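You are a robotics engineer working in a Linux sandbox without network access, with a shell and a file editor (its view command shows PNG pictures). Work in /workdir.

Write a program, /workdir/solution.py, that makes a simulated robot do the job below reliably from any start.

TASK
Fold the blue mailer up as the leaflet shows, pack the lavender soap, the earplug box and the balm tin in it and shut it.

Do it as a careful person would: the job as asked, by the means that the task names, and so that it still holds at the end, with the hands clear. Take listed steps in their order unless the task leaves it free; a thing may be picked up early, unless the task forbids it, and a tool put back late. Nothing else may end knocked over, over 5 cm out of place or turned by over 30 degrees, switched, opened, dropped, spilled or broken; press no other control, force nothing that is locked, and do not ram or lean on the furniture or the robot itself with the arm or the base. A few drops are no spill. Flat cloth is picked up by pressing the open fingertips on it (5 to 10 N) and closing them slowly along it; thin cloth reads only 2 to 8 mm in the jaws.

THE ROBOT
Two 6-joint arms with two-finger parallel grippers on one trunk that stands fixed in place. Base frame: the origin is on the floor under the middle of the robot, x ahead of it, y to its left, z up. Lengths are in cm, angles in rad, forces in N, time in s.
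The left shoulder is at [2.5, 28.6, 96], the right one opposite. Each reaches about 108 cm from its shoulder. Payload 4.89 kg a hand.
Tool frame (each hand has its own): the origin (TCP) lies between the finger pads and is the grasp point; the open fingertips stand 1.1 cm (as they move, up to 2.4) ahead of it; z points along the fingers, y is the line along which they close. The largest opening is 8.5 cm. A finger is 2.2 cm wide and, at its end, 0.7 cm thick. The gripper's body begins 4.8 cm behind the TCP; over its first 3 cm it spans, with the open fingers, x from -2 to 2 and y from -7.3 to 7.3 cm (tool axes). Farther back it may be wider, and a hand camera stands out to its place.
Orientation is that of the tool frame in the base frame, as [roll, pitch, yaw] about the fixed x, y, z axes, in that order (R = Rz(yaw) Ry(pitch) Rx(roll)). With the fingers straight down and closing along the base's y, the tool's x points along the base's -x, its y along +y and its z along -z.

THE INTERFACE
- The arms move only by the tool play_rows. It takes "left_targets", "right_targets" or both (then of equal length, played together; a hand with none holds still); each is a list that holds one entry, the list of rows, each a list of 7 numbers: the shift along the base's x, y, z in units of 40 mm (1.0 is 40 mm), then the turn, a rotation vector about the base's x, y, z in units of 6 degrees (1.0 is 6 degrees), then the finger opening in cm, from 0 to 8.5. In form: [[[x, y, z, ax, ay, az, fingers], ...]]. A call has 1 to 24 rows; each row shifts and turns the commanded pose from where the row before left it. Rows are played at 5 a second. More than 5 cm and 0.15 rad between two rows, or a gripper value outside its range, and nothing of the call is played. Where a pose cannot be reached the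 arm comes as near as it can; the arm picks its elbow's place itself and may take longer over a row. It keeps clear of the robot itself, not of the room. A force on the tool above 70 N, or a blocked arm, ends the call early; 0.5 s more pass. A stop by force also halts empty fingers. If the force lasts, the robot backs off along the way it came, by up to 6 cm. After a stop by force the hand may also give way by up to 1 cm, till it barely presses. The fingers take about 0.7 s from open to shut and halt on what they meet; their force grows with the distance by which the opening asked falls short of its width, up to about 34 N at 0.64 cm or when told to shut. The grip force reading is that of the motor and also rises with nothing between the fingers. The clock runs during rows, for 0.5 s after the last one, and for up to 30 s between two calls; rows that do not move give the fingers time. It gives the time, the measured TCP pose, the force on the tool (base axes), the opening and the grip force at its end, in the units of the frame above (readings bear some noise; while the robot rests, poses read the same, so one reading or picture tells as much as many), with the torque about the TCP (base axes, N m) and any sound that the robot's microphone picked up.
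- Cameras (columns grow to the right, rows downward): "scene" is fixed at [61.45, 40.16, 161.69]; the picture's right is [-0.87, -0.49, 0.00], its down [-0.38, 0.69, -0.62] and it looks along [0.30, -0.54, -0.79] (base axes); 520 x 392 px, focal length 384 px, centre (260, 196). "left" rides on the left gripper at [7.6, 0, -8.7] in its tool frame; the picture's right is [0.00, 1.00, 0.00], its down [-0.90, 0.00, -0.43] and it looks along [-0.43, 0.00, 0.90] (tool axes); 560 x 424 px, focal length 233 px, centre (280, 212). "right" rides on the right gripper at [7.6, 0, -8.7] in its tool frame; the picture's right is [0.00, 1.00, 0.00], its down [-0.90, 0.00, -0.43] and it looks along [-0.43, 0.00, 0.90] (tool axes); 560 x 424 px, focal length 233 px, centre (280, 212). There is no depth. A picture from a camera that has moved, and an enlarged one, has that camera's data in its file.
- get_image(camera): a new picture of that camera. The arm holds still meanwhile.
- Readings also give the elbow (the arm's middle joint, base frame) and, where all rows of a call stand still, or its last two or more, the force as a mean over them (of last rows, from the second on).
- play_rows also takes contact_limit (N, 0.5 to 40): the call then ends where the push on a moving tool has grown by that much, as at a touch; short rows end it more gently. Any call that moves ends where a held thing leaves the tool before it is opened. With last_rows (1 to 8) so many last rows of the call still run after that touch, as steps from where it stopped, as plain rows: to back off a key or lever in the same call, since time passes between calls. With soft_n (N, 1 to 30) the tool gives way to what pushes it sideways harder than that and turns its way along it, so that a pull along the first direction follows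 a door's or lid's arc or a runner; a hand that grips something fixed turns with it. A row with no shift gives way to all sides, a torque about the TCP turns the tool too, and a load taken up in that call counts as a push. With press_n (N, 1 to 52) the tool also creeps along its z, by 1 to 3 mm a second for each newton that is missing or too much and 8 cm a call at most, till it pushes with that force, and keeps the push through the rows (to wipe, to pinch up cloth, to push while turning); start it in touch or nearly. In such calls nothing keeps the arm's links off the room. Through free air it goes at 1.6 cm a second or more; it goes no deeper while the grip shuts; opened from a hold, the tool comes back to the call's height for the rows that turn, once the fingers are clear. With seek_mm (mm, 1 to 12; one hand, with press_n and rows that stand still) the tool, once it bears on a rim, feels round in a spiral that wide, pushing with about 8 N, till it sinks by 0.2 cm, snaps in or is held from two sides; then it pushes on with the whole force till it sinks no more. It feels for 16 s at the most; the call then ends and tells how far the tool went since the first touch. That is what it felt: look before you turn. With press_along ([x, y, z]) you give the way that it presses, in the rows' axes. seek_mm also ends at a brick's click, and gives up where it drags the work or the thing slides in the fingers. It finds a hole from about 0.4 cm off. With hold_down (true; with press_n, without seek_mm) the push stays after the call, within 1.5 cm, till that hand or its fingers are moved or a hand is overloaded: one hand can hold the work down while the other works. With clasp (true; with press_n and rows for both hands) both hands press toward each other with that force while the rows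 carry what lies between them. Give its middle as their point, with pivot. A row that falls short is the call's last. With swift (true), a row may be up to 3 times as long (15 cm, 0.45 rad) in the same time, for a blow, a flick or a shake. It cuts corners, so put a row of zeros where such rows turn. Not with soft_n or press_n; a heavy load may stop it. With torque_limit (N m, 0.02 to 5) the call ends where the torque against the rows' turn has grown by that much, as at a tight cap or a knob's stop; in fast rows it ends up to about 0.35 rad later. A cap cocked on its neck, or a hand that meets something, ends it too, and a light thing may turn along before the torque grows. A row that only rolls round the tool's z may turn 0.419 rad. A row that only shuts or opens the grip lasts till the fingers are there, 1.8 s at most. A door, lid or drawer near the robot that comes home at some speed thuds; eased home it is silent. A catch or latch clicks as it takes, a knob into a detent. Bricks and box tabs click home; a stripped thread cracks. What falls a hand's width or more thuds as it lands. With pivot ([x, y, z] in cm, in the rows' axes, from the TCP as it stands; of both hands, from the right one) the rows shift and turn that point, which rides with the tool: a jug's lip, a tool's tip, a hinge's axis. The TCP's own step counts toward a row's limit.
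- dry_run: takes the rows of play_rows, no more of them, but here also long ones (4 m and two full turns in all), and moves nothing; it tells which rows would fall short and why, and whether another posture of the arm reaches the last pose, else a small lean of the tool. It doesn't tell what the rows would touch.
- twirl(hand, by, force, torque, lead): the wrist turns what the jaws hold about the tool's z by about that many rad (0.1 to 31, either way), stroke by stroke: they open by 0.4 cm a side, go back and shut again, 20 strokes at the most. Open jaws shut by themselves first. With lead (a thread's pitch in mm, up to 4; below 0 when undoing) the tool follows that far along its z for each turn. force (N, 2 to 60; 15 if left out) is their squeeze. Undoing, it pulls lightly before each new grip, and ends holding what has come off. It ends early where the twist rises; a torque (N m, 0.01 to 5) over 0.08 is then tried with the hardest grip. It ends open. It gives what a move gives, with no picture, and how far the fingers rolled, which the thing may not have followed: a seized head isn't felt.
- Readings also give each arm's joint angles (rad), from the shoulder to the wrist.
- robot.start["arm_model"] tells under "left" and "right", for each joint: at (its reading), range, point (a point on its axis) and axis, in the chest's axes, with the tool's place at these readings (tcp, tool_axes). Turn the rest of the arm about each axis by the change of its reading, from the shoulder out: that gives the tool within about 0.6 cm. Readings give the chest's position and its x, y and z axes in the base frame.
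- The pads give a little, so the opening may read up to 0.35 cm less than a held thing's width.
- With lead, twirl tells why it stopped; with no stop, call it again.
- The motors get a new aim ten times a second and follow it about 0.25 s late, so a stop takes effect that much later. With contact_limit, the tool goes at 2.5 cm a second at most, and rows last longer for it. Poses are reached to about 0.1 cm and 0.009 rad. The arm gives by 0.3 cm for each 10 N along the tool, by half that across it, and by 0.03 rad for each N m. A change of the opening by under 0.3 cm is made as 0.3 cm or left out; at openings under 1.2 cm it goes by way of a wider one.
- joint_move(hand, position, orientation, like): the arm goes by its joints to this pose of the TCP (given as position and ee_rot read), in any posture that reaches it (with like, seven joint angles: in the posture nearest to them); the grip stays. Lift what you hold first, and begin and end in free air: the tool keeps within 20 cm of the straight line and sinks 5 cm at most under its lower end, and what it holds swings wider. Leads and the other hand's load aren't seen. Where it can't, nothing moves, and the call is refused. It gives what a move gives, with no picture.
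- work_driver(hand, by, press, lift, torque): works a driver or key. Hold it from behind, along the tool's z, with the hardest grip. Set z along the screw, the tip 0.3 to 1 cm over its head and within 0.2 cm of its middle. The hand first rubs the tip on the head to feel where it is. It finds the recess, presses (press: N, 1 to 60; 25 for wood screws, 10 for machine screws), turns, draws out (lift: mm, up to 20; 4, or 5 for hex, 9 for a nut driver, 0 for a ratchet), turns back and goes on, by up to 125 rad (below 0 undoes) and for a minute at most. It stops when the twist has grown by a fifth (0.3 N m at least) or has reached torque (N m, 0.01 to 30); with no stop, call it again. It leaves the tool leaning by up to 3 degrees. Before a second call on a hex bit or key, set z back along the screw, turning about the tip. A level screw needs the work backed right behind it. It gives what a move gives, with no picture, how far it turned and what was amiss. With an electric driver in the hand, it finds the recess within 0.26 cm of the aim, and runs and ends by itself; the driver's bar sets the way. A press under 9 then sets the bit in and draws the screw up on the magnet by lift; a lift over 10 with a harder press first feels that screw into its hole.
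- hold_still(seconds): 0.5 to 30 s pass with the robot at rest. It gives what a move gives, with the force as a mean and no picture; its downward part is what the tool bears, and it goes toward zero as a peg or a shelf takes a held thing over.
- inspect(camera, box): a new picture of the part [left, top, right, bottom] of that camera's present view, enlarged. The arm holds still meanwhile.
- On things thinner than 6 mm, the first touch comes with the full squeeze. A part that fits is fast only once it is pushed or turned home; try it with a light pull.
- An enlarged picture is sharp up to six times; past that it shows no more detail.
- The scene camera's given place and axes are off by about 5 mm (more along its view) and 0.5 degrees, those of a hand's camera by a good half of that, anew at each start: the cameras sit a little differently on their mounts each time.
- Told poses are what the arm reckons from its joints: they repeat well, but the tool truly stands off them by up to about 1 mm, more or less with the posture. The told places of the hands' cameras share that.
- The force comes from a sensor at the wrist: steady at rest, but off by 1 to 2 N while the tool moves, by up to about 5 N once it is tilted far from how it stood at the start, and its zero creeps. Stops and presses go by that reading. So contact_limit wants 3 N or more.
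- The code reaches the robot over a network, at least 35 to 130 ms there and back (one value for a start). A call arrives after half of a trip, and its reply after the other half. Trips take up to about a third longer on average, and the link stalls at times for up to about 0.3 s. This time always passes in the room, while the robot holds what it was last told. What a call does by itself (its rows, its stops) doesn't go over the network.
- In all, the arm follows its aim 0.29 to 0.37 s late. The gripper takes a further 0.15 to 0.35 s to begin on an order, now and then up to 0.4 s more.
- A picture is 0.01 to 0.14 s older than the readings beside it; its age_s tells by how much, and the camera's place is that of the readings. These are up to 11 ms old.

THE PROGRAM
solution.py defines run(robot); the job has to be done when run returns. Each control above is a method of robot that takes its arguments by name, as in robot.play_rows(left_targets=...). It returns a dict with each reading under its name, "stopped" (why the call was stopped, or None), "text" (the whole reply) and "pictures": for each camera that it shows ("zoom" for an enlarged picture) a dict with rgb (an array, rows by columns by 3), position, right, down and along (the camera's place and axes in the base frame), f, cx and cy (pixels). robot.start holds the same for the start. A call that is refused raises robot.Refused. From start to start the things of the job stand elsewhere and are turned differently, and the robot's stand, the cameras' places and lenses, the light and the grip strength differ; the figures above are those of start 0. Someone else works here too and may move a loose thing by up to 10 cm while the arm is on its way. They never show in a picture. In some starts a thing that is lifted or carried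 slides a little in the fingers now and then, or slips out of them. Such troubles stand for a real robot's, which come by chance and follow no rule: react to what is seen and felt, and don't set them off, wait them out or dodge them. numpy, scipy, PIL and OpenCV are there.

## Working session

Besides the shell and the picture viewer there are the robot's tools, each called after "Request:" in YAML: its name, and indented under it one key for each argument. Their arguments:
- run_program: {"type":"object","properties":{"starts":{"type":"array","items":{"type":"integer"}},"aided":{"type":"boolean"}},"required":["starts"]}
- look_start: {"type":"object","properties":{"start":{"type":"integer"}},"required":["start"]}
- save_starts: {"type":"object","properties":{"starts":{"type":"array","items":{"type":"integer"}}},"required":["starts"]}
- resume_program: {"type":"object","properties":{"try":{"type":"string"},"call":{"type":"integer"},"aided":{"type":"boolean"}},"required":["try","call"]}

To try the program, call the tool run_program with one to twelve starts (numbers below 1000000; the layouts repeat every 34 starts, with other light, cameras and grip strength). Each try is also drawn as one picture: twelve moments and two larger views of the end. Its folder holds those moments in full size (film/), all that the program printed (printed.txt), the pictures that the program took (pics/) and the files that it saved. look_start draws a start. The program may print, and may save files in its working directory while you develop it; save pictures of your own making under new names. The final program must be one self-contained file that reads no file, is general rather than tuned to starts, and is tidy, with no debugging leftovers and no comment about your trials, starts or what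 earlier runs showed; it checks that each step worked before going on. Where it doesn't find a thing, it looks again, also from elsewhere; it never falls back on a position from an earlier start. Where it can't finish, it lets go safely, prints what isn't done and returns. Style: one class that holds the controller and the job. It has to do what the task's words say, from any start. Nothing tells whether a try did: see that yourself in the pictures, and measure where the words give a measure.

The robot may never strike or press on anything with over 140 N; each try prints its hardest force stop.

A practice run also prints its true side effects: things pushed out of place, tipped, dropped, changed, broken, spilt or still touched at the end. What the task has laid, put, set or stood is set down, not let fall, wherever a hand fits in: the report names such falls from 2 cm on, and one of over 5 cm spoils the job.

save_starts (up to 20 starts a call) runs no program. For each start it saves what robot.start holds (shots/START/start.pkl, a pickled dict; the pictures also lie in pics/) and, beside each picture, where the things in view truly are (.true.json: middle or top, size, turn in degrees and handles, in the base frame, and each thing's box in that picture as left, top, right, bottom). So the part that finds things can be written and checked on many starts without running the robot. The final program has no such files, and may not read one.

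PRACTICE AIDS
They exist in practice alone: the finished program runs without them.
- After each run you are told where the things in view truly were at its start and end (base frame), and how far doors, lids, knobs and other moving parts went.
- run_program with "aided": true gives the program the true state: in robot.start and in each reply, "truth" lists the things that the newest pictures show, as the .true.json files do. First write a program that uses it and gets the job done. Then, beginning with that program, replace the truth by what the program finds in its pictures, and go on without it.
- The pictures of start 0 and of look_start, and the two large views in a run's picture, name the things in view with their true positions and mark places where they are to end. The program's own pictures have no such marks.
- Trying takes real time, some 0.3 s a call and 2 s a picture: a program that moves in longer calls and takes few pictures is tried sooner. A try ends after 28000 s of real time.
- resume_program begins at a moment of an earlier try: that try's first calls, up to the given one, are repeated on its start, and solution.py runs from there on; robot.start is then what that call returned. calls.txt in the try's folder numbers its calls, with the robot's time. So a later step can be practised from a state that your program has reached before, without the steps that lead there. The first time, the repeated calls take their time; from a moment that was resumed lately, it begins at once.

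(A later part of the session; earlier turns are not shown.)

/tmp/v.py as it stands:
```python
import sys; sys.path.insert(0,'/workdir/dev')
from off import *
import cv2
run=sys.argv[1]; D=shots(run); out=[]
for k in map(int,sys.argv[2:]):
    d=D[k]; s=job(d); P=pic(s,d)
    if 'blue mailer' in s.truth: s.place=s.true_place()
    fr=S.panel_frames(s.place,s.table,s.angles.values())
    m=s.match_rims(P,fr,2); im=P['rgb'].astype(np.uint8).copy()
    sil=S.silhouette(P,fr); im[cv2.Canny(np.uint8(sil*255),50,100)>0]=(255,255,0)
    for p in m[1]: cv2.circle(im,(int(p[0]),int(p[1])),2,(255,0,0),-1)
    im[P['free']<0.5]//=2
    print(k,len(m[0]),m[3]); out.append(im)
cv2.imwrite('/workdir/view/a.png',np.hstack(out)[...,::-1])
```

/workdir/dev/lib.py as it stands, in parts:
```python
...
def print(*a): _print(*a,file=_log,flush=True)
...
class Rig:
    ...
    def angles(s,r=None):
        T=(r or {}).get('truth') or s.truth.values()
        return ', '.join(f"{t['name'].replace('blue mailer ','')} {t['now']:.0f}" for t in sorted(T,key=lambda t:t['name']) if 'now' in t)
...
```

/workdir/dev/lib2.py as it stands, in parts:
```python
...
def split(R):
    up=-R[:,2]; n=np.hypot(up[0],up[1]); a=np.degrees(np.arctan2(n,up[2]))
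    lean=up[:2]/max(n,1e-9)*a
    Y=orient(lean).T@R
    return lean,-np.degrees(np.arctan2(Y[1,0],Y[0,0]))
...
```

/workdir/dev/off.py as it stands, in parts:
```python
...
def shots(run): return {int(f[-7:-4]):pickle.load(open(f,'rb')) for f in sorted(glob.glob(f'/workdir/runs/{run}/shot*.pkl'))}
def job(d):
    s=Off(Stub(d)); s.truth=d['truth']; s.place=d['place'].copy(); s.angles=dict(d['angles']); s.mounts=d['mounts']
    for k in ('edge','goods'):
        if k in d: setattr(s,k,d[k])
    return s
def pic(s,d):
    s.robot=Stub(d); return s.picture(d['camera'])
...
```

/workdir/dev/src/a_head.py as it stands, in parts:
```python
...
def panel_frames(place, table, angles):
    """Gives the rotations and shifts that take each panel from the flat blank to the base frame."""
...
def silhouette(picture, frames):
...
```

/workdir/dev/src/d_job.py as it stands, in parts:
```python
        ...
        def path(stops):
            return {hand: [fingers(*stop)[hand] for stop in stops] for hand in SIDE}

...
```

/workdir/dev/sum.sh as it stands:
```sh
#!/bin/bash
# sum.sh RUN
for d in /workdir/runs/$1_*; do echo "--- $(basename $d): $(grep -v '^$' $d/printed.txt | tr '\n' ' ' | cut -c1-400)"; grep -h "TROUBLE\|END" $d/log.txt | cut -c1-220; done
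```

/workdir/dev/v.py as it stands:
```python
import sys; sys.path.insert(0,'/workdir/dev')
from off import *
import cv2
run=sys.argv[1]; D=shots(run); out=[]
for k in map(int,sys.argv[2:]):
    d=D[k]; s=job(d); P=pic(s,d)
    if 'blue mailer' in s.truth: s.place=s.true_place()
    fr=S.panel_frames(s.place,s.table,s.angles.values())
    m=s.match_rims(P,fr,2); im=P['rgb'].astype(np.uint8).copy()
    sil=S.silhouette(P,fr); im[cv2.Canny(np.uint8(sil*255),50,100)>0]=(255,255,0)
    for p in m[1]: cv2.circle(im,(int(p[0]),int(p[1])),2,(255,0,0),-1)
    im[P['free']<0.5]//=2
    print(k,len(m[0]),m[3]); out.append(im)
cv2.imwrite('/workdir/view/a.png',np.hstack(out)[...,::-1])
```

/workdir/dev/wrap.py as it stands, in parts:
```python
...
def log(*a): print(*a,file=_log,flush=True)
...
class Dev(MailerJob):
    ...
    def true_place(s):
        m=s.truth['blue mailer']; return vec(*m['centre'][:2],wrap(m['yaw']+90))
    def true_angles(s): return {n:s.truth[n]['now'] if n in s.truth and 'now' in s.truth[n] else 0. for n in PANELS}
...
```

Request:
run_program:
  starts: [45,63,0,3,9,25]
  aided: true

```text
start 45: the program ran to its end; ended at 371 s after 184 calls; force stops 0; side effects: none; picture: runs/042_start45/film.png
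truly, at the start (base frame, cm): blue mailer middle [72.5, -37.4, 74.1], turned -41.0 degrees; lavender soap middle [74.5, -5.7, 75.8], turned -17.0 degrees; blue mailer inside top [72.8, -37.1, 74.3], turned -41.0 degrees; earplug box middle [77.1, 2.7, 75.7], turned -17.0 degrees; balm tin middle [73.9, -70.7, 75.7], turned -139.0 degrees; blue mailer left front ear middle [59.0, -37.3, 74.1], turned to -0.0 degrees (shut 90.0, open 0.0); blue mailer front wall middle [66.6, -44.2, 74.1], turned to 0.0 degrees (shut 90.0, open 0.0); blue mailer left wall top middle [60.2, -26.6, 74.2], turned to 0.0 degrees (shut 90.0, open 0.0); blue mailer left outer wall middle [63.4, -29.4, 74.2], turned to 0.0 degrees (shut 90.0, open 0.0); blue mailer left inner wall middle [57.1, -24.0, 74.2], turned to -0.0 degrees (shut 90.0, open 0.0); long cork mat middle [75.8, -1.7, 74.4], turned 73.0 degrees; blue mailer right front ear middle [74.4, -50.9, 74.1], turned to -0.0 degrees (shut 90.0, open 0.0); blue mailer left back ear middle [70.6, -24.0, 74.1], turned to 0.0 degrees (shut 90.0, open 0.0); blue mailer left lid wing middle [76.7, -17.5, 74.1], turned to 0.0 degrees (shut 90.0, open 0.0); blue mailer back wall middle [78.5, -30.7, 74.1], turned to -0.0 degrees (shut 90.0, open 0.0); blue mailer right outer wall middle [81.7, -45.5, 74.1], turned to -0.0 degrees (shut 90.0, open 0.0)
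truly, at the end (base frame, cm): blue mailer middle [60.6, -32.7, 74.1], turned -88.0 degrees; lavender soap middle [74.5, -5.7, 75.8], turned -17.0 degrees; blue mailer inside top [61.0, -32.6, 74.3], turned -88.0 degrees; earplug box middle [77.1, 2.7, 75.7], turned -17.0 degrees; balm tin middle [73.9, -70.7, 75.7], turned -139.0 degrees; blue mailer tuck flap middle [65.9, -32.5, 95.3], turned to 1.0 degrees (shut 90.0, open 0.0); blue mailer right lid wing middle [66.3, -42.5, 86.7], turned to 0.0 degrees (shut 90.0, open 0.0); blue mailer right wall top middle [60.9, -40.7, 81.9], turned to 89.3 degrees (shut 90.0, open 0.0); blue mailer lid middle [65.9, -32.5, 86.8], turned to 1.1 degrees (shut 90.0, open 0.0); blue mailer right front ear middle [58.0, -40.8, 77.9], turned to 89.5 degrees (shut 90.0, open 0.0); blue mailer right inner wall middle [60.9, -40.3, 78.1], turned to 90.2 degrees (shut 90.0, open 0.0); blue mailer right outer wall middle [60.9, -41.0, 78.0], turned to 89.6 degrees (shut 90.0, open 0.0); blue mailer right back ear middle [63.8, -40.5, 77.9], turned to 89.5 degrees (shut 90.0, open 0.0); blue mailer front wall middle [55.4, -32.9, 78.0], turned to 89.0 degrees (shut 90.0, open 0.0); blue mailer back wall middle [65.8, -32.5, 78.0], turned to 88.8 degrees (shut 90.0, open 0.0); blue mailer left lid wing middle [65.5, -22.4, 86.7], turned to 0.0 degrees (shut 90.0, open 0.0)
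truly, parts that move: blue mailer left front ear turns from 90 (shut) to 0 (open) degrees: -0 at the start, -4.7 to 162.5 on the way, 88.9 at the end; blue mailer front wall turns from 90 (shut) to 0 (open) degrees: 0 at the start, -6.5 to 137.2 on the way, 89 at the end; blue mailer left wall top turns from 90 (shut) to 0 (open) degrees: 0 at the start, 0 to 0.2 on the way, 0.2 at the end; blue mailer left outer wall turns from 90 (shut) to 0 (open) degrees: 0 at the start, -1.8 to 0.8 on the way, -1.3 at the end; blue mailer left inner wall turns from 90 (shut) to 0 (open) degrees: -0 at the start, -0 to -0 on the way, 0 at the end; blue mailer right front ear turns from 90 (shut) to 0 (open) degrees: -0 at the start, -4.7 to 172 on the way, 89.5 at the end; blue mailer left back ear turns from 90 (shut) to 0 (open) degrees: 0 at the start, -1.6 to 163.2 on the way, 88.9 at the end; blue mailer left lid wing turns from 90 (shut) to 0 (open) degrees: 0 at the start, 0 to 0 on the way, 0 at the end
Stopped: the mailer isn't seen as it should be. Not done: lock the left side, pack the lavender soap, pack the earplug box, pack the balm tin, crease the flap, crease the left wing, crease the right wing, shut the lid.

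start 63: the program ran to its end; ended at 662 s after 298 calls; force stops 0; side effects: none; picture: runs/042_start63/film.png
truly, at the start (base frame, cm): blue mailer middle [70.0, -35.2, 74.1], turned -111.0 degrees; lavender soap middle [85.8, -8.3, 75.8], turned -30.0 degrees; blue mailer inside top [70.4, -35.3, 74.3], turned -111.0 degrees; earplug box middle [90.3, -0.7, 75.7], turned -30.0 degrees; balm tin middle [72.2, -70.6, 75.7], turned 76.0 degrees; blue mailer right inner wall middle [62.7, -54.2, 74.1], turned to 0.0 degrees (shut 90.0, open 0.0); blue mailer right wall top middle [64.1, -50.4, 74.1], turned to 0.0 degrees (shut 90.0, open 0.0); blue mailer right front ear middle [58.1, -41.5, 74.1], turned to -0.0 degrees (shut 90.0, open 0.0); blue mailer right outer wall middle [65.6, -46.5, 74.1], turned to -0.0 degrees (shut 90.0, open 0.0); blue mailer left inner wall middle [77.4, -16.1, 74.2], turned to -0.0 degrees (shut 90.0, open 0.0); long cork mat middle [88.0, -4.7, 74.4], turned 60.0 degrees; blue mailer left front ear middle [65.5, -22.4, 74.1], turned to -0.0 degrees (shut 90.0, open 0.0); blue mailer left wall top middle [76.0, -19.9, 74.2], turned to 0.0 degrees (shut 90.0, open 0.0); blue mailer right back ear middle [74.6, -47.9, 74.1], turned to -0.0 degrees (shut 90.0, open 0.0); blue mailer left outer wall middle [74.5, -23.8, 74.2], turned to 0.0 degrees (shut 90.0, open 0.0); blue mailer front wall middle [61.7, -31.9, 74.1], turned to 0.0 degrees (shut 90.0, open 0.0)
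truly, at the end (base frame, cm): blue mailer right wall top middle [64.8, -37.0, 81.9], turned to 88.1 degrees (shut 90.0, open 0.0); blue mailer left wall top middle [65.1, -21.0, 81.9], turned to 86.5 degrees (shut 90.0, open 0.0); blue mailer right outer wall middle [64.8, -37.4, 78.0], turned to 89.7 degrees (shut 90.0, open 0.0); blue mailer right lid wing middle [65.0, -36.2, 79.0], turned to 89.9 degrees (shut 90.0, open 0.0); blue mailer left outer wall middle [65.1, -20.6, 78.0], turned to 89.7 degrees (shut 90.0, open 0.0); blue mailer left lid wing middle [65.3, -21.9, 79.0], turned to 91.1 degrees (shut 90.0, open 0.0); blue mailer right inner wall middle [64.8, -36.6, 78.1], turned to 91.3 degrees (shut 90.0, open 0.0); blue mailer left inner wall middle [65.1, -21.4, 78.1], turned to 93.0 degrees (shut 90.0, open 0.0); small cork mat middle [72.2, -70.6, 74.4], turned 166.0 degrees; blue mailer lid middle [65.0, -29.0, 81.8], turned to 89.6 degrees (shut 90.0, open 0.0); blue mailer front wall middle [59.8, -28.9, 78.0], turned to 89.3 degrees (shut 90.0, open 0.0); long cork mat middle [88.0, -4.7, 74.4], turned 60.0 degrees; blue mailer back wall middle [70.0, -29.1, 78.0], turned to 91.0 degrees (shut 90.0, open 0.0)
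truly, parts that move: blue mailer right inner wall turns from 90 (shut) to 0 (open) degrees: 0 at the start, 0 to 107.5 on the way, 91.3 at the end; blue mailer right wall top turns from 90 (shut) to 0 (open) degrees: 0 at the start, 0 to 99.1 on the way, 88.1 at the end; blue mailer right front ear turns from 90 (shut) to 0 (open) degrees: -0 at the start, -1.1 to 172 on the way, 89.5 at the end; blue mailer right outer wall turns from 90 (shut) to 0 (open) degrees: -0 at the start, -0 to 90.4 on the way, 89.7 at the end; blue mailer left inner wall turns from 90 (shut) to 0 (open) degrees: -0 at the start, -0 to 109.5 on the way, 93 at the end; blue mailer left front ear turns from 90 (shut) to 0 (open) degrees: -0 at the start, -1.1 to 168 on the way, 89.9 at the end; blue mailer left wall top turns from 90 (shut) to 0 (open) degrees: 0 at the start, 0 to 99.4 on the way, 86.5 at the end; blue mailer right back ear turns from 90 (shut) to 0 (open) degrees: -0 at the start, -2 to 172 on the way, 89.5 at the end
The mailer is folded, packed and shut.

start 0: the program ran to its end; ended at 630 s after 289 calls; force stops 0; side effects: none; picture: runs/042_start0/film.png
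truly, at the start (base frame, cm): blue mailer middle [73.2, -20.7, 74.1], turned -59.0 degrees; lavender soap middle [79.3, 15.7, 75.8], turned 108.0 degrees; blue mailer inside top [73.6, -20.5, 74.3], turned -59.0 degrees; earplug box middle [70.9, 12.9, 75.7], turned 108.0 degrees; balm tin middle [92.3, -51.3, 75.7], turned 12.0 degrees; blue mailer right front ear middle [70.9, -34.1, 74.1], turned to -0.0 degrees (shut 90.0, open 0.0); blue mailer front wall middle [65.5, -25.3, 74.1], turned to 0.0 degrees (shut 90.0, open 0.0); blue mailer left inner wall middle [62.7, -3.1, 74.2], turned to -0.0 degrees (shut 90.0, open 0.0); long cork mat middle [75.3, 14.4, 74.4], turned -162.0 degrees; blue mailer left front ear middle [60.3, -16.4, 74.1], turned to -0.0 degrees (shut 90.0, open 0.0); blue mailer right outer wall middle [79.5, -31.1, 74.1], turned to -0.0 degrees (shut 90.0, open 0.0); blue mailer left wall top middle [64.8, -6.6, 74.2], turned to 0.0 degrees (shut 90.0, open 0.0); blue mailer right wall top middle [81.7, -34.7, 74.1], turned to 0.0 degrees (shut 90.0, open 0.0); blue mailer right inner wall middle [83.8, -38.2, 74.1], turned to 0.0 degrees (shut 90.0, open 0.0); blue mailer left outer wall middle [67.0, -10.2, 74.2], turned to 0.0 degrees (shut 90.0, open 0.0)
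truly, at the end (base frame, cm): long cork mat middle [75.3, 14.4, 74.4], turned -162.0 degrees; blue mailer left wall top middle [70.0, -4.0, 81.9], turned to 85.8 degrees (shut 90.0, open 0.0); blue mailer right wall top middle [69.7, -20.0, 81.9], turned to 85.9 degrees (shut 90.0, open 0.0); blue mailer left outer wall middle [70.0, -3.6, 78.0], turned to 89.7 degrees (shut 90.0, open 0.0); blue mailer right outer wall middle [69.6, -20.3, 78.0], turned to 89.7 degrees (shut 90.0, open 0.0); blue mailer left lid wing middle [70.2, -4.9, 78.9], turned to 91.4 degrees (shut 90.0, open 0.0); blue mailer right lid wing middle [69.9, -19.1, 78.9], turned to 91.9 degrees (shut 90.0, open 0.0); blue mailer left inner wall middle [70.0, -4.4, 78.1], turned to 93.6 degrees (shut 90.0, open 0.0); blue mailer right inner wall middle [69.7, -19.6, 78.1], turned to 93.5 degrees (shut 90.0, open 0.0); blue mailer lid middle [69.8, -12.0, 81.7], turned to 90.2 degrees (shut 90.0, open 0.0); blue mailer front wall middle [64.6, -11.9, 78.0], turned to 89.3 degrees (shut 90.0, open 0.0); blue mailer back wall middle [74.9, -12.1, 78.0], turned to 91.0 degrees (shut 90.0, open 0.0); small cork mat middle [92.3, -51.3, 74.4], turned 102.0 degrees
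truly, parts that move: blue mailer right front ear turns from 90 (shut) to 0 (open) degrees: -0 at the start, -0.6 to 172 on the way, 89.5 at the end; blue mailer front wall turns from 90 (shut) to 0 (open) degrees: 0 at the start, -6.1 to 134.6 on the way, 89.3 at the end; blue mailer left inner wall turns from 90 (shut) to 0 (open) degrees: -0 at the start, -0 to 109.9 on the way, 93.6 at the end; blue mailer left front ear turns from 90 (shut) to 0 (open) degrees: -0 at the start, -0.6 to 168 on the way, 89.8 at the end; blue mailer right outer wall turns from 90 (shut) to 0 (open) degrees: -0 at the start, -0 to 90.2 on the way, 89.7 at the end; blue mailer left wall top turns from 90 (shut) to 0 (open) degrees: 0 at the start, 0 to 99.3 on the way, 85.8 at the end; blue mailer right wall top turns from 90 (shut) to 0 (open) degrees: 0 at the start, 0 to 95.9 on the way, 85.9 at the end; blue mailer right inner wall turns from 90 (shut) to 0 (open) degrees: 0 at the start, 0 to 109.8 on the way, 93.5 at the end
The mailer is folded, packed and shut.

start 3: the program ran to its end; ended at 668 s after 288 calls; force stops 0; side effects: none; picture: runs/042_start3/film.png
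truly, at the start (base frame, cm): blue mailer middle [74.8, -8.2, 74.1], turned -75.0 degrees; lavender soap middle [65.5, 20.4, 75.8], turned -73.0 degrees; blue mailer inside top [75.2, -8.1, 74.3], turned -75.0 degrees; earplug box middle [73.9, 23.0, 75.7], turned -73.0 degrees; balm tin middle [79.3, -50.1, 75.7], turned -36.0 degrees; long cork mat middle [69.5, 21.7, 74.4], turned 17.0 degrees; blue mailer left inner wall middle [69.3, 11.5, 74.2], turned to -0.0 degrees (shut 90.0, open 0.0); blue mailer right front ear middle [69.0, -20.5, 74.1], turned to -0.0 degrees (shut 90.0, open 0.0); blue mailer right inner wall middle [80.2, -28.0, 74.1], turned to 0.0 degrees (shut 90.0, open 0.0); blue mailer right wall top middle [79.1, -24.0, 74.1], turned to 0.0 degrees (shut 90.0, open 0.0); blue mailer left wall top middle [70.4, 7.6, 74.2], turned to 0.0 degrees (shut 90.0, open 0.0); blue mailer right outer wall middle [78.0, -20.0, 74.1], turned to -0.0 degrees (shut 90.0, open 0.0); blue mailer left front ear middle [63.5, -0.7, 74.1], turned to -0.0 degrees (shut 90.0, open 0.0); blue mailer left outer wall middle [71.5, 3.5, 74.2], turned to 0.0 degrees (shut 90.0, open 0.0); blue mailer front wall middle [66.1, -10.6, 74.1], turned to 0.0 degrees (shut 90.0, open 0.0); small cork mat middle [79.3, -50.1, 74.4], turned 54.0 degrees
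truly, at the end (base frame, cm): long cork mat middle [69.5, 21.7, 74.4], turned 17.0 degrees; blue mailer left wall top middle [65.0, 2.8, 81.9], turned to 86.5 degrees (shut 90.0, open 0.0); blue mailer right wall top middle [64.6, -13.2, 81.9], turned to 89.8 degrees (shut 90.0, open 0.0); blue mailer left outer wall middle [65.0, 3.2, 78.0], turned to 89.7 degrees (shut 90.0, open 0.0); blue mailer right outer wall middle [64.6, -13.5, 78.0], turned to 89.7 degrees (shut 90.0, open 0.0); blue mailer right lid wing middle [64.8, -12.3, 79.0], turned to 91.8 degrees (shut 90.0, open 0.0); blue mailer left lid wing middle [65.2, 1.9, 79.0], turned to 91.8 degrees (shut 90.0, open 0.0); blue mailer left inner wall middle [65.0, 2.5, 78.1], turned to 93.0 degrees (shut 90.0, open 0.0); blue mailer right inner wall middle [64.6, -12.8, 78.1], turned to 89.6 degrees (shut 90.0, open 0.0); blue mailer lid middle [64.8, -5.2, 81.8], turned to 89.5 degrees (shut 90.0, open 0.0); small cork mat middle [79.3, -50.1, 74.4], turned 54.0 degrees; blue mailer tuck flap middle [59.9, -5.0, 78.3], turned to 90.2 degrees (shut 90.0, open 0.0); blue mailer front wall middle [59.6, -5.0, 78.0], turned to 89.3 degrees (shut 90.0, open 0.0); blue mailer back wall middle [69.9, -5.3, 78.0], turned to 91.0 degrees (shut 90.0, open 0.0)
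truly, parts that move: blue mailer left inner wall turns from 90 (shut) to 0 (open) degrees: -0 at the start, -0 to 109.2 on the way, 93 at the end; blue mailer right front ear turns from 90 (shut) to 0 (open) degrees: -0 at the start, -4.3 to 172 on the way, 89.5 at the end; blue mailer right inner wall turns from 90 (shut) to 0 (open) degrees: 0 at the start, -0.1 to 109.7 on the way, 89.6 at the end; blue mailer right wall top turns from 90 (shut) to 0 (open) degrees: 0 at the start, 0 to 99 on the way, 89.8 at the end; blue mailer left wall top turns from 90 (shut) to 0 (open) degrees: 0 at the start, 0 to 98.7 on the way, 86.5 at the end; blue mailer right outer wall turns from 90 (shut) to 0 (open) degrees: -0 at the start, -0 to 90.4 on the way, 89.7 at the end; blue mailer left front ear turns from 90 (shut) to 0 (open) degrees: -0 at the start, -4.3 to 163.1 on the way, 90 at the end; blue mailer left outer wall turns from 90 (shut) to 0 (open) degrees: 0 at the start, -0.3 to 90.3 on the way, 89.7 at the end
The mailer is folded, packed and shut.

start 9: the program ran to its end; ended at 642 s after 289 calls; force stops 0; side effects: none; picture: runs/042_start9/film.png
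truly, at the start (base frame, cm): blue mailer middle [75.1, -15.3, 74.1], turned -78.0 degrees; lavender soap middle [85.0, 16.2, 75.8], turned 88.0 degrees; blue mailer inside top [75.5, -15.2, 74.3], turned -78.0 degrees; earplug box middle [76.2, 16.4, 75.7], turned 88.0 degrees; balm tin middle [84.2, -56.5, 75.7], turned -18.0 degrees; blue mailer right front ear middle [68.6, -27.3, 74.1], turned to -0.0 degrees (shut 90.0, open 0.0); blue mailer right inner wall middle [79.5, -35.3, 74.1], turned to 0.0 degrees (shut 90.0, open 0.0); blue mailer right wall top middle [78.6, -31.3, 74.1], turned to 0.0 degrees (shut 90.0, open 0.0); blue mailer right outer wall middle [77.7, -27.2, 74.1], turned to -0.0 degrees (shut 90.0, open 0.0); blue mailer left inner wall middle [70.7, 4.7, 74.2], turned to -0.0 degrees (shut 90.0, open 0.0); long cork mat middle [80.8, 16.3, 74.4], turned 178.0 degrees; blue mailer front wall middle [66.3, -17.3, 74.1], turned to 0.0 degrees (shut 90.0, open 0.0); small cork mat middle [84.2, -56.5, 74.4], turned 72.0 degrees; blue mailer left wall top middle [71.6, 0.7, 74.2], turned to 0.0 degrees (shut 90.0, open 0.0); blue mailer left outer wall middle [72.5, -3.4, 74.2], turned to 0.0 degrees (shut 90.0, open 0.0); blue mailer left front ear middle [64.2, -7.2, 74.1], turned to -0.0 degrees (shut 90.0, open 0.0)
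truly, at the end (base frame, cm): blue mailer right wall top middle [69.8, -16.8, 81.9], turned to 89.2 degrees (shut 90.0, open 0.0); blue mailer left wall top middle [70.0, -0.8, 81.9], turned to 85.0 degrees (shut 90.0, open 0.0); long cork mat middle [80.8, 16.3, 74.4], turned 178.0 degrees; blue mailer right outer wall middle [69.8, -17.2, 78.0], turned to 89.7 degrees (shut 90.0, open 0.0); blue mailer left outer wall middle [70.0, -0.5, 78.0], turned to 89.7 degrees (shut 90.0, open 0.0); blue mailer right lid wing middle [70.0, -16.0, 79.0], turned to 90.6 degrees (shut 90.0, open 0.0); blue mailer left lid wing middle [70.1, -1.7, 79.0], turned to 90.9 degrees (shut 90.0, open 0.0); blue mailer right inner wall middle [69.8, -16.5, 78.1], turned to 90.3 degrees (shut 90.0, open 0.0); blue mailer left inner wall middle [70.0, -1.2, 78.2], turned to 94.4 degrees (shut 90.0, open 0.0); blue mailer lid middle [69.9, -8.8, 81.8], turned to 89.7 degrees (shut 90.0, open 0.0); blue mailer tuck flap middle [65.0, -8.8, 78.2], turned to 90.0 degrees (shut 90.0, open 0.0); blue mailer front wall middle [64.7, -8.8, 78.0], turned to 89.3 degrees (shut 90.0, open 0.0); small cork mat middle [84.2, -56.5, 74.4], turned 72.0 degrees; blue mailer back wall middle [75.0, -8.9, 78.0], turned to 91.0 degrees (shut 90.0, open 0.0)
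truly, parts that move: blue mailer right front ear turns from 90 (shut) to 0 (open) degrees: -0 at the start, -1.5 to 172 on the way, 89.5 at the end; blue mailer right inner wall turns from 90 (shut) to 0 (open) degrees: 0 at the start, 0 to 109 on the way, 90.3 at the end; blue mailer right wall top turns from 90 (shut) to 0 (open) degrees: 0 at the start, 0 to 99.2 on the way, 89.2 at the end; blue mailer right outer wall turns from 90 (shut) to 0 (open) degrees: -0 at the start, -0 to 90.4 on the way, 89.7 at the end; blue mailer left inner wall turns from 90 (shut) to 0 (open) degrees: -0 at the start, -0 to 109.3 on the way, 94.4 at the end; blue mailer front wall turns from 90 (shut) to 0 (open) degrees: 0 at the start, -6 to 135.2 on the way, 89.3 at the end; blue mailer left wall top turns from 90 (shut) to 0 (open) degrees: 0 at the start, 0 to 99.1 on the way, 85 at the end; blue mailer left outer wall turns from 90 (shut) to 0 (open) degrees: 0 at the start, -1 to 90.2 on the way, 89.7 at the end
The mailer is folded, packed and shut.

start 25: the program ran to its end; ended at 623 s after 289 calls; force stops 0; side effects: none; picture: runs/042_start25/film.png
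truly, at the start (base frame, cm): blue mailer middle [74.0, -4.5, 74.1], turned -84.0 degrees; lavender soap middle [85.8, 18.3, 75.8], turned -16.0 degrees; blue mailer inside top [74.4, -4.4, 74.3], turned -84.0 degrees; earplug box middle [88.3, 26.7, 75.7], turned -16.0 degrees; balm tin middle [81.8, -41.5, 75.7], turned 162.0 degrees; blue mailer left inner wall middle [72.0, 15.9, 74.2], turned to -0.0 degrees (shut 90.0, open 0.0); blue mailer left wall top middle [72.4, 11.8, 74.2], turned to 0.0 degrees (shut 90.0, open 0.0); blue mailer left front ear middle [64.2, 4.8, 74.1], turned to -0.0 degrees (shut 90.0, open 0.0); blue mailer right front ear middle [66.3, -15.6, 74.1], turned to -0.0 degrees (shut 90.0, open 0.0); blue mailer left outer wall middle [72.8, 7.6, 74.2], turned to 0.0 degrees (shut 90.0, open 0.0); blue mailer right wall top middle [75.7, -20.8, 74.1], turned to 0.0 degrees (shut 90.0, open 0.0); blue mailer right outer wall middle [75.3, -16.6, 74.1], turned to -0.0 degrees (shut 90.0, open 0.0); blue mailer right inner wall middle [76.1, -24.9, 74.1], turned to 0.0 degrees (shut 90.0, open 0.0); blue mailer front wall middle [65.1, -5.4, 74.1], turned to 0.0 degrees (shut 90.0, open 0.0); blue mailer left back ear middle [81.8, 6.6, 74.1], turned to 0.0 degrees (shut 90.0, open 0.0); long cork mat middle [87.0, 22.3, 74.4], turned 74.0 degrees
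truly, at the end (base frame, cm): blue mailer left wall top middle [65.0, 1.6, 81.9], turned to 85.7 degrees (shut 90.0, open 0.0); blue mailer right wall top middle [64.7, -14.5, 81.8], turned to 90.8 degrees (shut 90.0, open 0.0); blue mailer left outer wall middle [65.0, 1.9, 78.0], turned to 89.7 degrees (shut 90.0, open 0.0); blue mailer left lid wing middle [65.2, 0.7, 79.0], turned to 90.9 degrees (shut 90.0, open 0.0); blue mailer right outer wall middle [64.7, -14.8, 78.0], turned to 89.7 degrees (shut 90.0, open 0.0); blue mailer left inner wall middle [65.0, 1.2, 78.1], turned to 93.7 degrees (shut 90.0, open 0.0); blue mailer right lid wing middle [64.9, -13.6, 79.0], turned to 90.5 degrees (shut 90.0, open 0.0); blue mailer right inner wall middle [64.7, -14.1, 78.1], turned to 88.7 degrees (shut 90.0, open 0.0); small cork mat middle [81.8, -41.5, 74.4], turned -108.0 degrees; blue mailer lid middle [64.9, -6.4, 81.8], turned to 89.5 degrees (shut 90.0, open 0.0); long cork mat middle [87.0, 22.3, 74.4], turned 74.0 degrees; blue mailer front wall middle [59.7, -6.3, 78.0], turned to 89.4 degrees (shut 90.0, open 0.0); blue mailer back wall middle [70.0, -6.5, 78.0], turned to 90.9 degrees (shut 90.0, open 0.0)
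truly, parts that move: blue mailer left inner wall turns from 90 (shut) to 0 (open) degrees: -0 at the start, -0 to 110 on the way, 93.7 at the end; blue mailer left wall top turns from 90 (shut) to 0 (open) degrees: 0 at the start, 0 to 98.5 on the way, 85.7 at the end; blue mailer left front ear turns from 90 (shut) to 0 (open) degrees: -0 at the start, -0 to 169.4 on the way, 90 at the end; blue mailer right front ear turns from 90 (shut) to 0 (open) degrees: -0 at the start, -0.1 to 171.9 on the way, 89.5 at the end; blue mailer left outer wall turns from 90 (shut) to 0 (open) degrees: 0 at the start, 0 to 90.2 on the way, 89.7 at the end; blue mailer right wall top turns from 90 (shut) to 0 (open) degrees: 0 at the start, 0 to 97.6 on the way, 90.8 at the end; blue mailer right outer wall turns from 90 (shut) to 0 (open) degrees: -0 at the start, -0 to 90.3 on the way, 89.7 at the end; blue mailer right inner wall turns from 90 (shut) to 0 (open) degrees: 0 at the start, 0 to 109.7 on the way, 88.7 at the end
The mailer is folded, packed and shut.
```

```bash
cd /workdir; dev/sum.sh 042
```

```text
--- 042_start0: The mailer is folded, packed and shut. 
#288 t=630 END | L=90 F=90 LWg=91 RWg=92 | d -0.0 -0.0 0 | L 2 1 3 w0.00 R -0 -2 -0 w0.00
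--- 042_start25: The mailer is folded, packed and shut. 
#288 t=622 END | L=90 F=90 LWg=91 RWg=90 | d 0.1 0.4 -0 | L 2 -2 -3 w0.00 R 1 2 2 w0.00
--- 042_start3: The mailer is folded, packed and shut. 
#287 t=667 END | L=90 F=90 LWg=92 RWg=92 | d -0.1 -0.0 -1 | L 1 -1 0 w0.00 R -4 -2 0 w0.00
--- 042_start45: Stopped: the mailer isn't seen as it should be. Not done: lock the left side, pack the lavender soap, pack the earplug box, pack the balm tin, crease the flap, crease the left wing, crease the right wing, shut the lid. 
#130 t=286 TROUBLE the mailer isn't seen as it should be | FW=89 BW=89 LFE=89 LBE=89 RFE=90 RBE=90 ROW=90 RWT=91 RIW=90 | d 3.8 -17.7 -21 | L -1 2 -0 w0.00 R -1 -1 14 w0.95
#152 t=320 TROUBLE the mailer isn't seen as it should be | FW=89 BW=89 LFE=89 LBE=89 RFE=90 RBE=90 ROW=90 RWT=91 RIW=90 | d 4.2 -18.1 -23 | L -1 2 -0 w0.00 R -1 -1 0 w0.95
#174 t=355 TROUBLE the mailer isn't seen as it should be | FW=89 BW=89 LFE=89 LBE=89 RFE=90 RBE=90 ROW=90 RWT=90 RIW=90 | d 1.0 -17.6 -3 | L -1 1 -0 w0.00 R -1 -1 -0 w0.95
#183 t=370 END | FW=89 BW=89 LFE=89 LBE=89 RFE=90 RBE=90 ROW=90 RWT=89 RIW=90 | d -0.0 -0.1 -0 | L -1 1 -0 w0.00 R -1 1 1 w0.00
--- 042_start63: The mailer is folded, packed and shut. 
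#297 t=661 END | L=90 F=90 LWg=91 RWg=90 | d 0.0 -0.0 0 | L -2 3 2 w0.00 R -0 -2 -4 w0.00
--- 042_start9: The mailer is folded, packed and shut. 
#288 t=642 END | L=90 F=90 LWg=91 LWT=85 RWg=91 | d 0.1 -0.1 -0 | L -0 -2 3 w0.00 R 1 -1 4 w0.00
```

```bash
cd /workdir; cp -r dev/src dev/src_042; grep -n "share\|look" runs/042_start45/log.txt | cut -c1-60 | sed -n 1,40p | tr '\n' ';'; ls runs/042_start45/*.pkl | tr '\n' ' ' | sed 's/runs.042_start45.shot//g'; python3 dev/v.py 042_start45 126 138 139
```

```text
2:   share 0.88;5:   share 0.79;6:#22 t=29 look  |  | d -0.1 -0.1 0 | L -1 1 -0 w0.00 R -1 1;8:   share 0.86;9:#32 t=43 look  |  | d -0.0 -0.2 -0 | L -1 1 -0 w0.00 R -2 ;11:   share 0.83;12:#42 t=56 look  |  | d -0.0 -0.1 0 | L -0 1 -1 w0.00 R -1 ;16:   share 0.84;17:#58 t=95 look BW=73 L=3 | BW=74 | d -0.2 -0.1 0 | L -1 1 ;22:   share 0.86;23:#72 t=126 look FW=81 BW=73 L=3 | FW=80 BW=74 | d 0.0 -0.1;31:   share 0.91;32:#97 t=196 look FW=88 BW=88 L=3 LFE=91 LBE=91 | FW=90 BW=9;36:   share 0.95;37:#107 t=228 look FW=88 BW=88 L=3 LFE=91 LBE=91 RFE=105 RBE;40:   share 0.94;41:#112 t=244 look FW=88 BW=88 L=3 LFE=91 LBE=91 RFE=99 RBE=;50:   share 0.37;51:   share 0.24;52:   share 0.13;53:   share 0.11;54:   share 0.12;55:   share 0.21;57:   share 0.11;58:   share 0.55;59:   share 0.75;60:#142 t=304 look FW=88 BW=88 L=3 LFE=91 LBE=91 LOW=-16 LWT;62:   share 0.52;63:   share 0.24;64:   share 0.10;65:   share 0.09;66:   share 0.09;67:   share 0.22;69:   share 0.13;70:   share 0.61;71:   share 0.75;72:#164 t=338 look FW=88 BW=88 L=3 LFE=91 LBE=91 LOW=-6 LWT=;74:   share 0.52;75:   share 0.15;76:   share 0.19;001.pkl 002.pkl 003.pkl 005.pkl 006.pkl 008.pkl 009.pkl 011.pkl 012.pkl 014.pkl 015.pkl 021.pkl 022.pkl 024.pkl 025.pkl 031.pkl 032.pkl 034.pkl 035.pkl 041.pkl 042.pkl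 044.pkl 045.pkl 057.pkl 058.pkl 060.pkl 061.pkl 071.pkl 072.pkl 074.pkl 097.pkl 107.pkl 112.pkl 126.pkl 128.pkl 130.pkl 138.pkl 139.pkl 141.pkl 142.pkl 144.pkl 148.pkl 150.pkl 152.pkl 160.pkl 161.pkl 163.pkl 164.pkl 166.pkl 170.pkl 172.pkl 174.pkl 182.pkl 183.pkl 184.pkl 126 41 105
138 71 160
139 88 114
```

View /workdir/view/a.png

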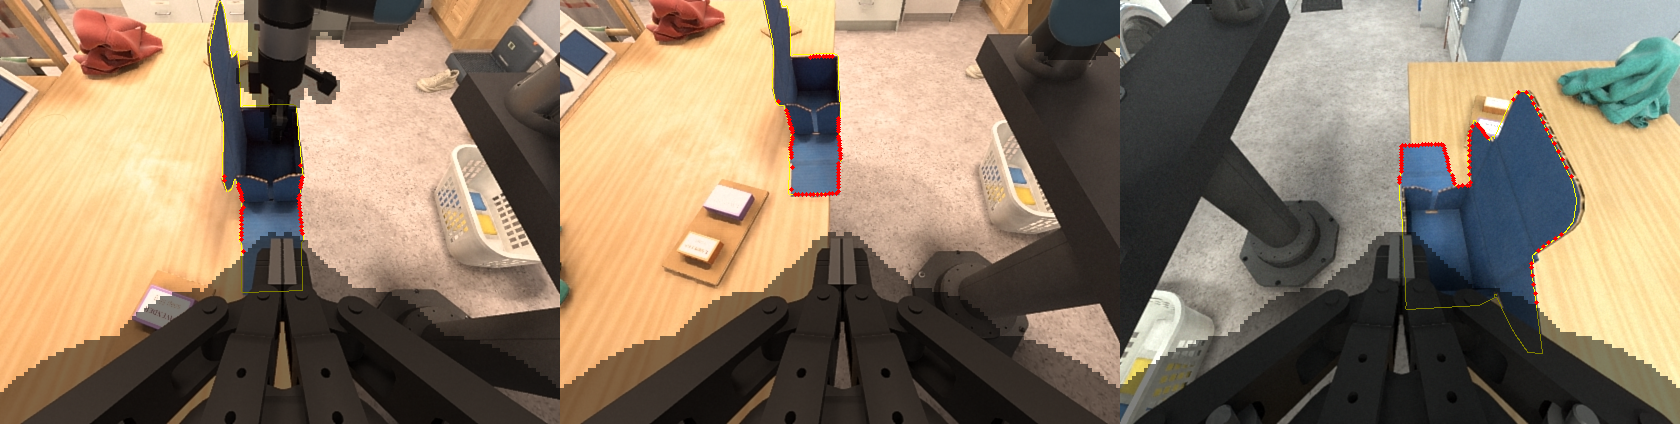

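```bash
cd /workdir && cat > /tmp/st.py <<'P'
import sys; sys.path.insert(0,'/workdir/dev')
from off import *
runs=[os.path.basename(r) for r in sorted(glob.glob('/workdir/runs/0[34]*')) if len(glob.glob(r+'/shot*.pkl'))>25]
for run in runs:
    D=shots(run); out={}
    for k,d in D.items():
        if d['camera']=='scene' or k<20 or k>140 or 'blue mailer' not in d['truth']: continue
        s=job(d); P=pic(s,d); s.place=s.true_place(); A=s.true_angles()
        sil=S.silhouette(P,S.panel_frames(s.place,74,s.angles.values()))
        r,g,b=cv2.split(cv2.GaussianBlur(P['rgb'],(0,0),0.7)); q=np.log((b+4)/(r+4))
        inn=(cv2.erode(sil,np.ones((9,9)))>0)&(P['free']>0); ring=(cv2.dilate(sil,np.ones((25,25)))>0)&(cv2.dilate(sil,np.ones((11,11)))==0)&(P['free']>0)
        grip=(P['free']==0)&(np.arange(424)[:,None]>330)&(g<70)&(g>15)
        if inn.sum()<500: continue
        o=out.setdefault(d['camera'],[[],[],[],[]]); o[0]+=list(q[inn][::20]); o[1]+=list(q[ring][::10]); o[2].append(np.median(q[grip])); o[3]+=list(b[inn][::20])
    print(run[-10:],' || '.join(f"{c[0]} card {np.round(np.percentile(o[0],[3,15,50]),2)} bg {np.round(np.percentile(o[1],[50,90,98]),2)} grip {np.median(o[2]):.2f}±{np.std(o[2]):.2f}" for c,o in sorted(out.items())))
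P
python3 /tmp/st.py
```

```text
32_start21 l card [-0.14  0.51  0.62] bg [-0.46 -0.17  0.03] grip -0.16±0.05 || r card [0.51 0.56 0.61] bg [-0.53 -0.1   0.06] grip -0.10±0.01
032_start4 l card [0.05 0.71 0.77] bg [-0.31 -0.    0.06] grip 0.02±0.03 || r card [0.6  0.65 0.69] bg [-0.46 -0.08  0.1 ] grip -0.04±0.01
37_start10 l card [0.53 0.57 0.61] bg [-0.44 -0.15 -0.1 ] grip -0.17±0.03 || r card [0.59 0.64 0.68] bg [-0.46 -0.12  0.04] grip -0.07±0.01
37_start23 l card [0.48 0.52 0.56] bg [-0.44 -0.17 -0.12] grip -0.18±0.02 || r card [0.5  0.54 0.59] bg [-0.53 -0.15  0.01] grip -0.14±0.00
37_start29 l card [0.54 0.63 0.68] bg [-0.32 -0.1   0.56] grip -0.08±0.01 || r card [0.08 0.61 0.66] bg [-0.42 -0.01  0.65] grip -0.09±0.02
37_start33 l card [0.24 0.49 0.55] bg [-0.44 -0.19 -0.02] grip -0.23±0.05 || r card [0.53 0.59 0.64] bg [-0.49 -0.13  0.04] grip -0.12±0.01
037_start7 l card [0.49 0.55 0.6 ] bg [-0.43 -0.15  0.04] grip -0.15±0.02 || r card [0.53 0.58 0.63] bg [-0.49 -0.09  0.47] grip -0.10±0.01
41_start11 l card [0.58 0.64 0.69] bg [-0.27 -0.06  0.15] grip -0.06±0.02 || r card [0.57 0.62 0.67] bg [-0.46 -0.06  0.11] grip -0.05±0.01
41_start15 l card [0.61 0.64 0.68] bg [-0.35 -0.07  0.02] grip -0.06±0.02 || r card [0.63 0.67 0.71] bg [-0.43 -0.07  0.11] grip -0.03±0.02
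41_start29 l card [0.58 0.62 0.67] bg [-0.35 -0.1   0.02] grip -0.08±0.01 || r card [0.57 0.61 0.66] bg [-0.41 -0.11  0.07] grip -0.09±0.01
041_start7 l card [0.5  0.55 0.6 ] bg [-0.42 -0.14  0.1 ] grip -0.14±0.02 || r card [0.53 0.58 0.63] bg [-0.49 -0.1   0.07] grip -0.09±0.01
042_start0 l card [0.55 0.6  0.65] bg [-0.29 -0.08  0.05] grip -0.10±0.03 || r card [0.56 0.61 0.65] bg [-0.43 -0.12  0.07] grip -0.07±0.00
42_start25 l card [0.48 0.53 0.57] bg [-0.39 -0.16  0.01] grip -0.17±0.03 || r card [0.57 0.6  0.65] bg [-0.5  -0.09  0.08] grip -0.06±0.01
042_start3 l card [0.73 0.77 0.81] bg [-0.34  0.02  0.19] grip 0.07±0.02 || r card [0.82 0.86 0.91] bg [-0.3   0.1   0.31] grip 0.15±0.03
42_start45 l card [0.31 0.39 0.44] bg [-0.43 -0.26 -0.06] grip -0.34±0.02 || r card [0.57 0.62 0.67] bg [-0.39 -0.07  0.1 ] grip -0.03±0.01
42_start63 l card [0.59 0.63 0.67] bg [-0.39 -0.09 -0.02] grip -0.07±0.02 || r card [0.55 0.59 0.63] bg [-0.47 -0.13  0.04] grip -0.09±0.00
042_start9 l card [0.59 0.64 0.68] bg [-0.35 -0.07  0.15] grip -0.07±0.03 || r card [0.63 0.67 0.72] bg [-0.44 -0.02  0.16] grip 0.01±0.01
```

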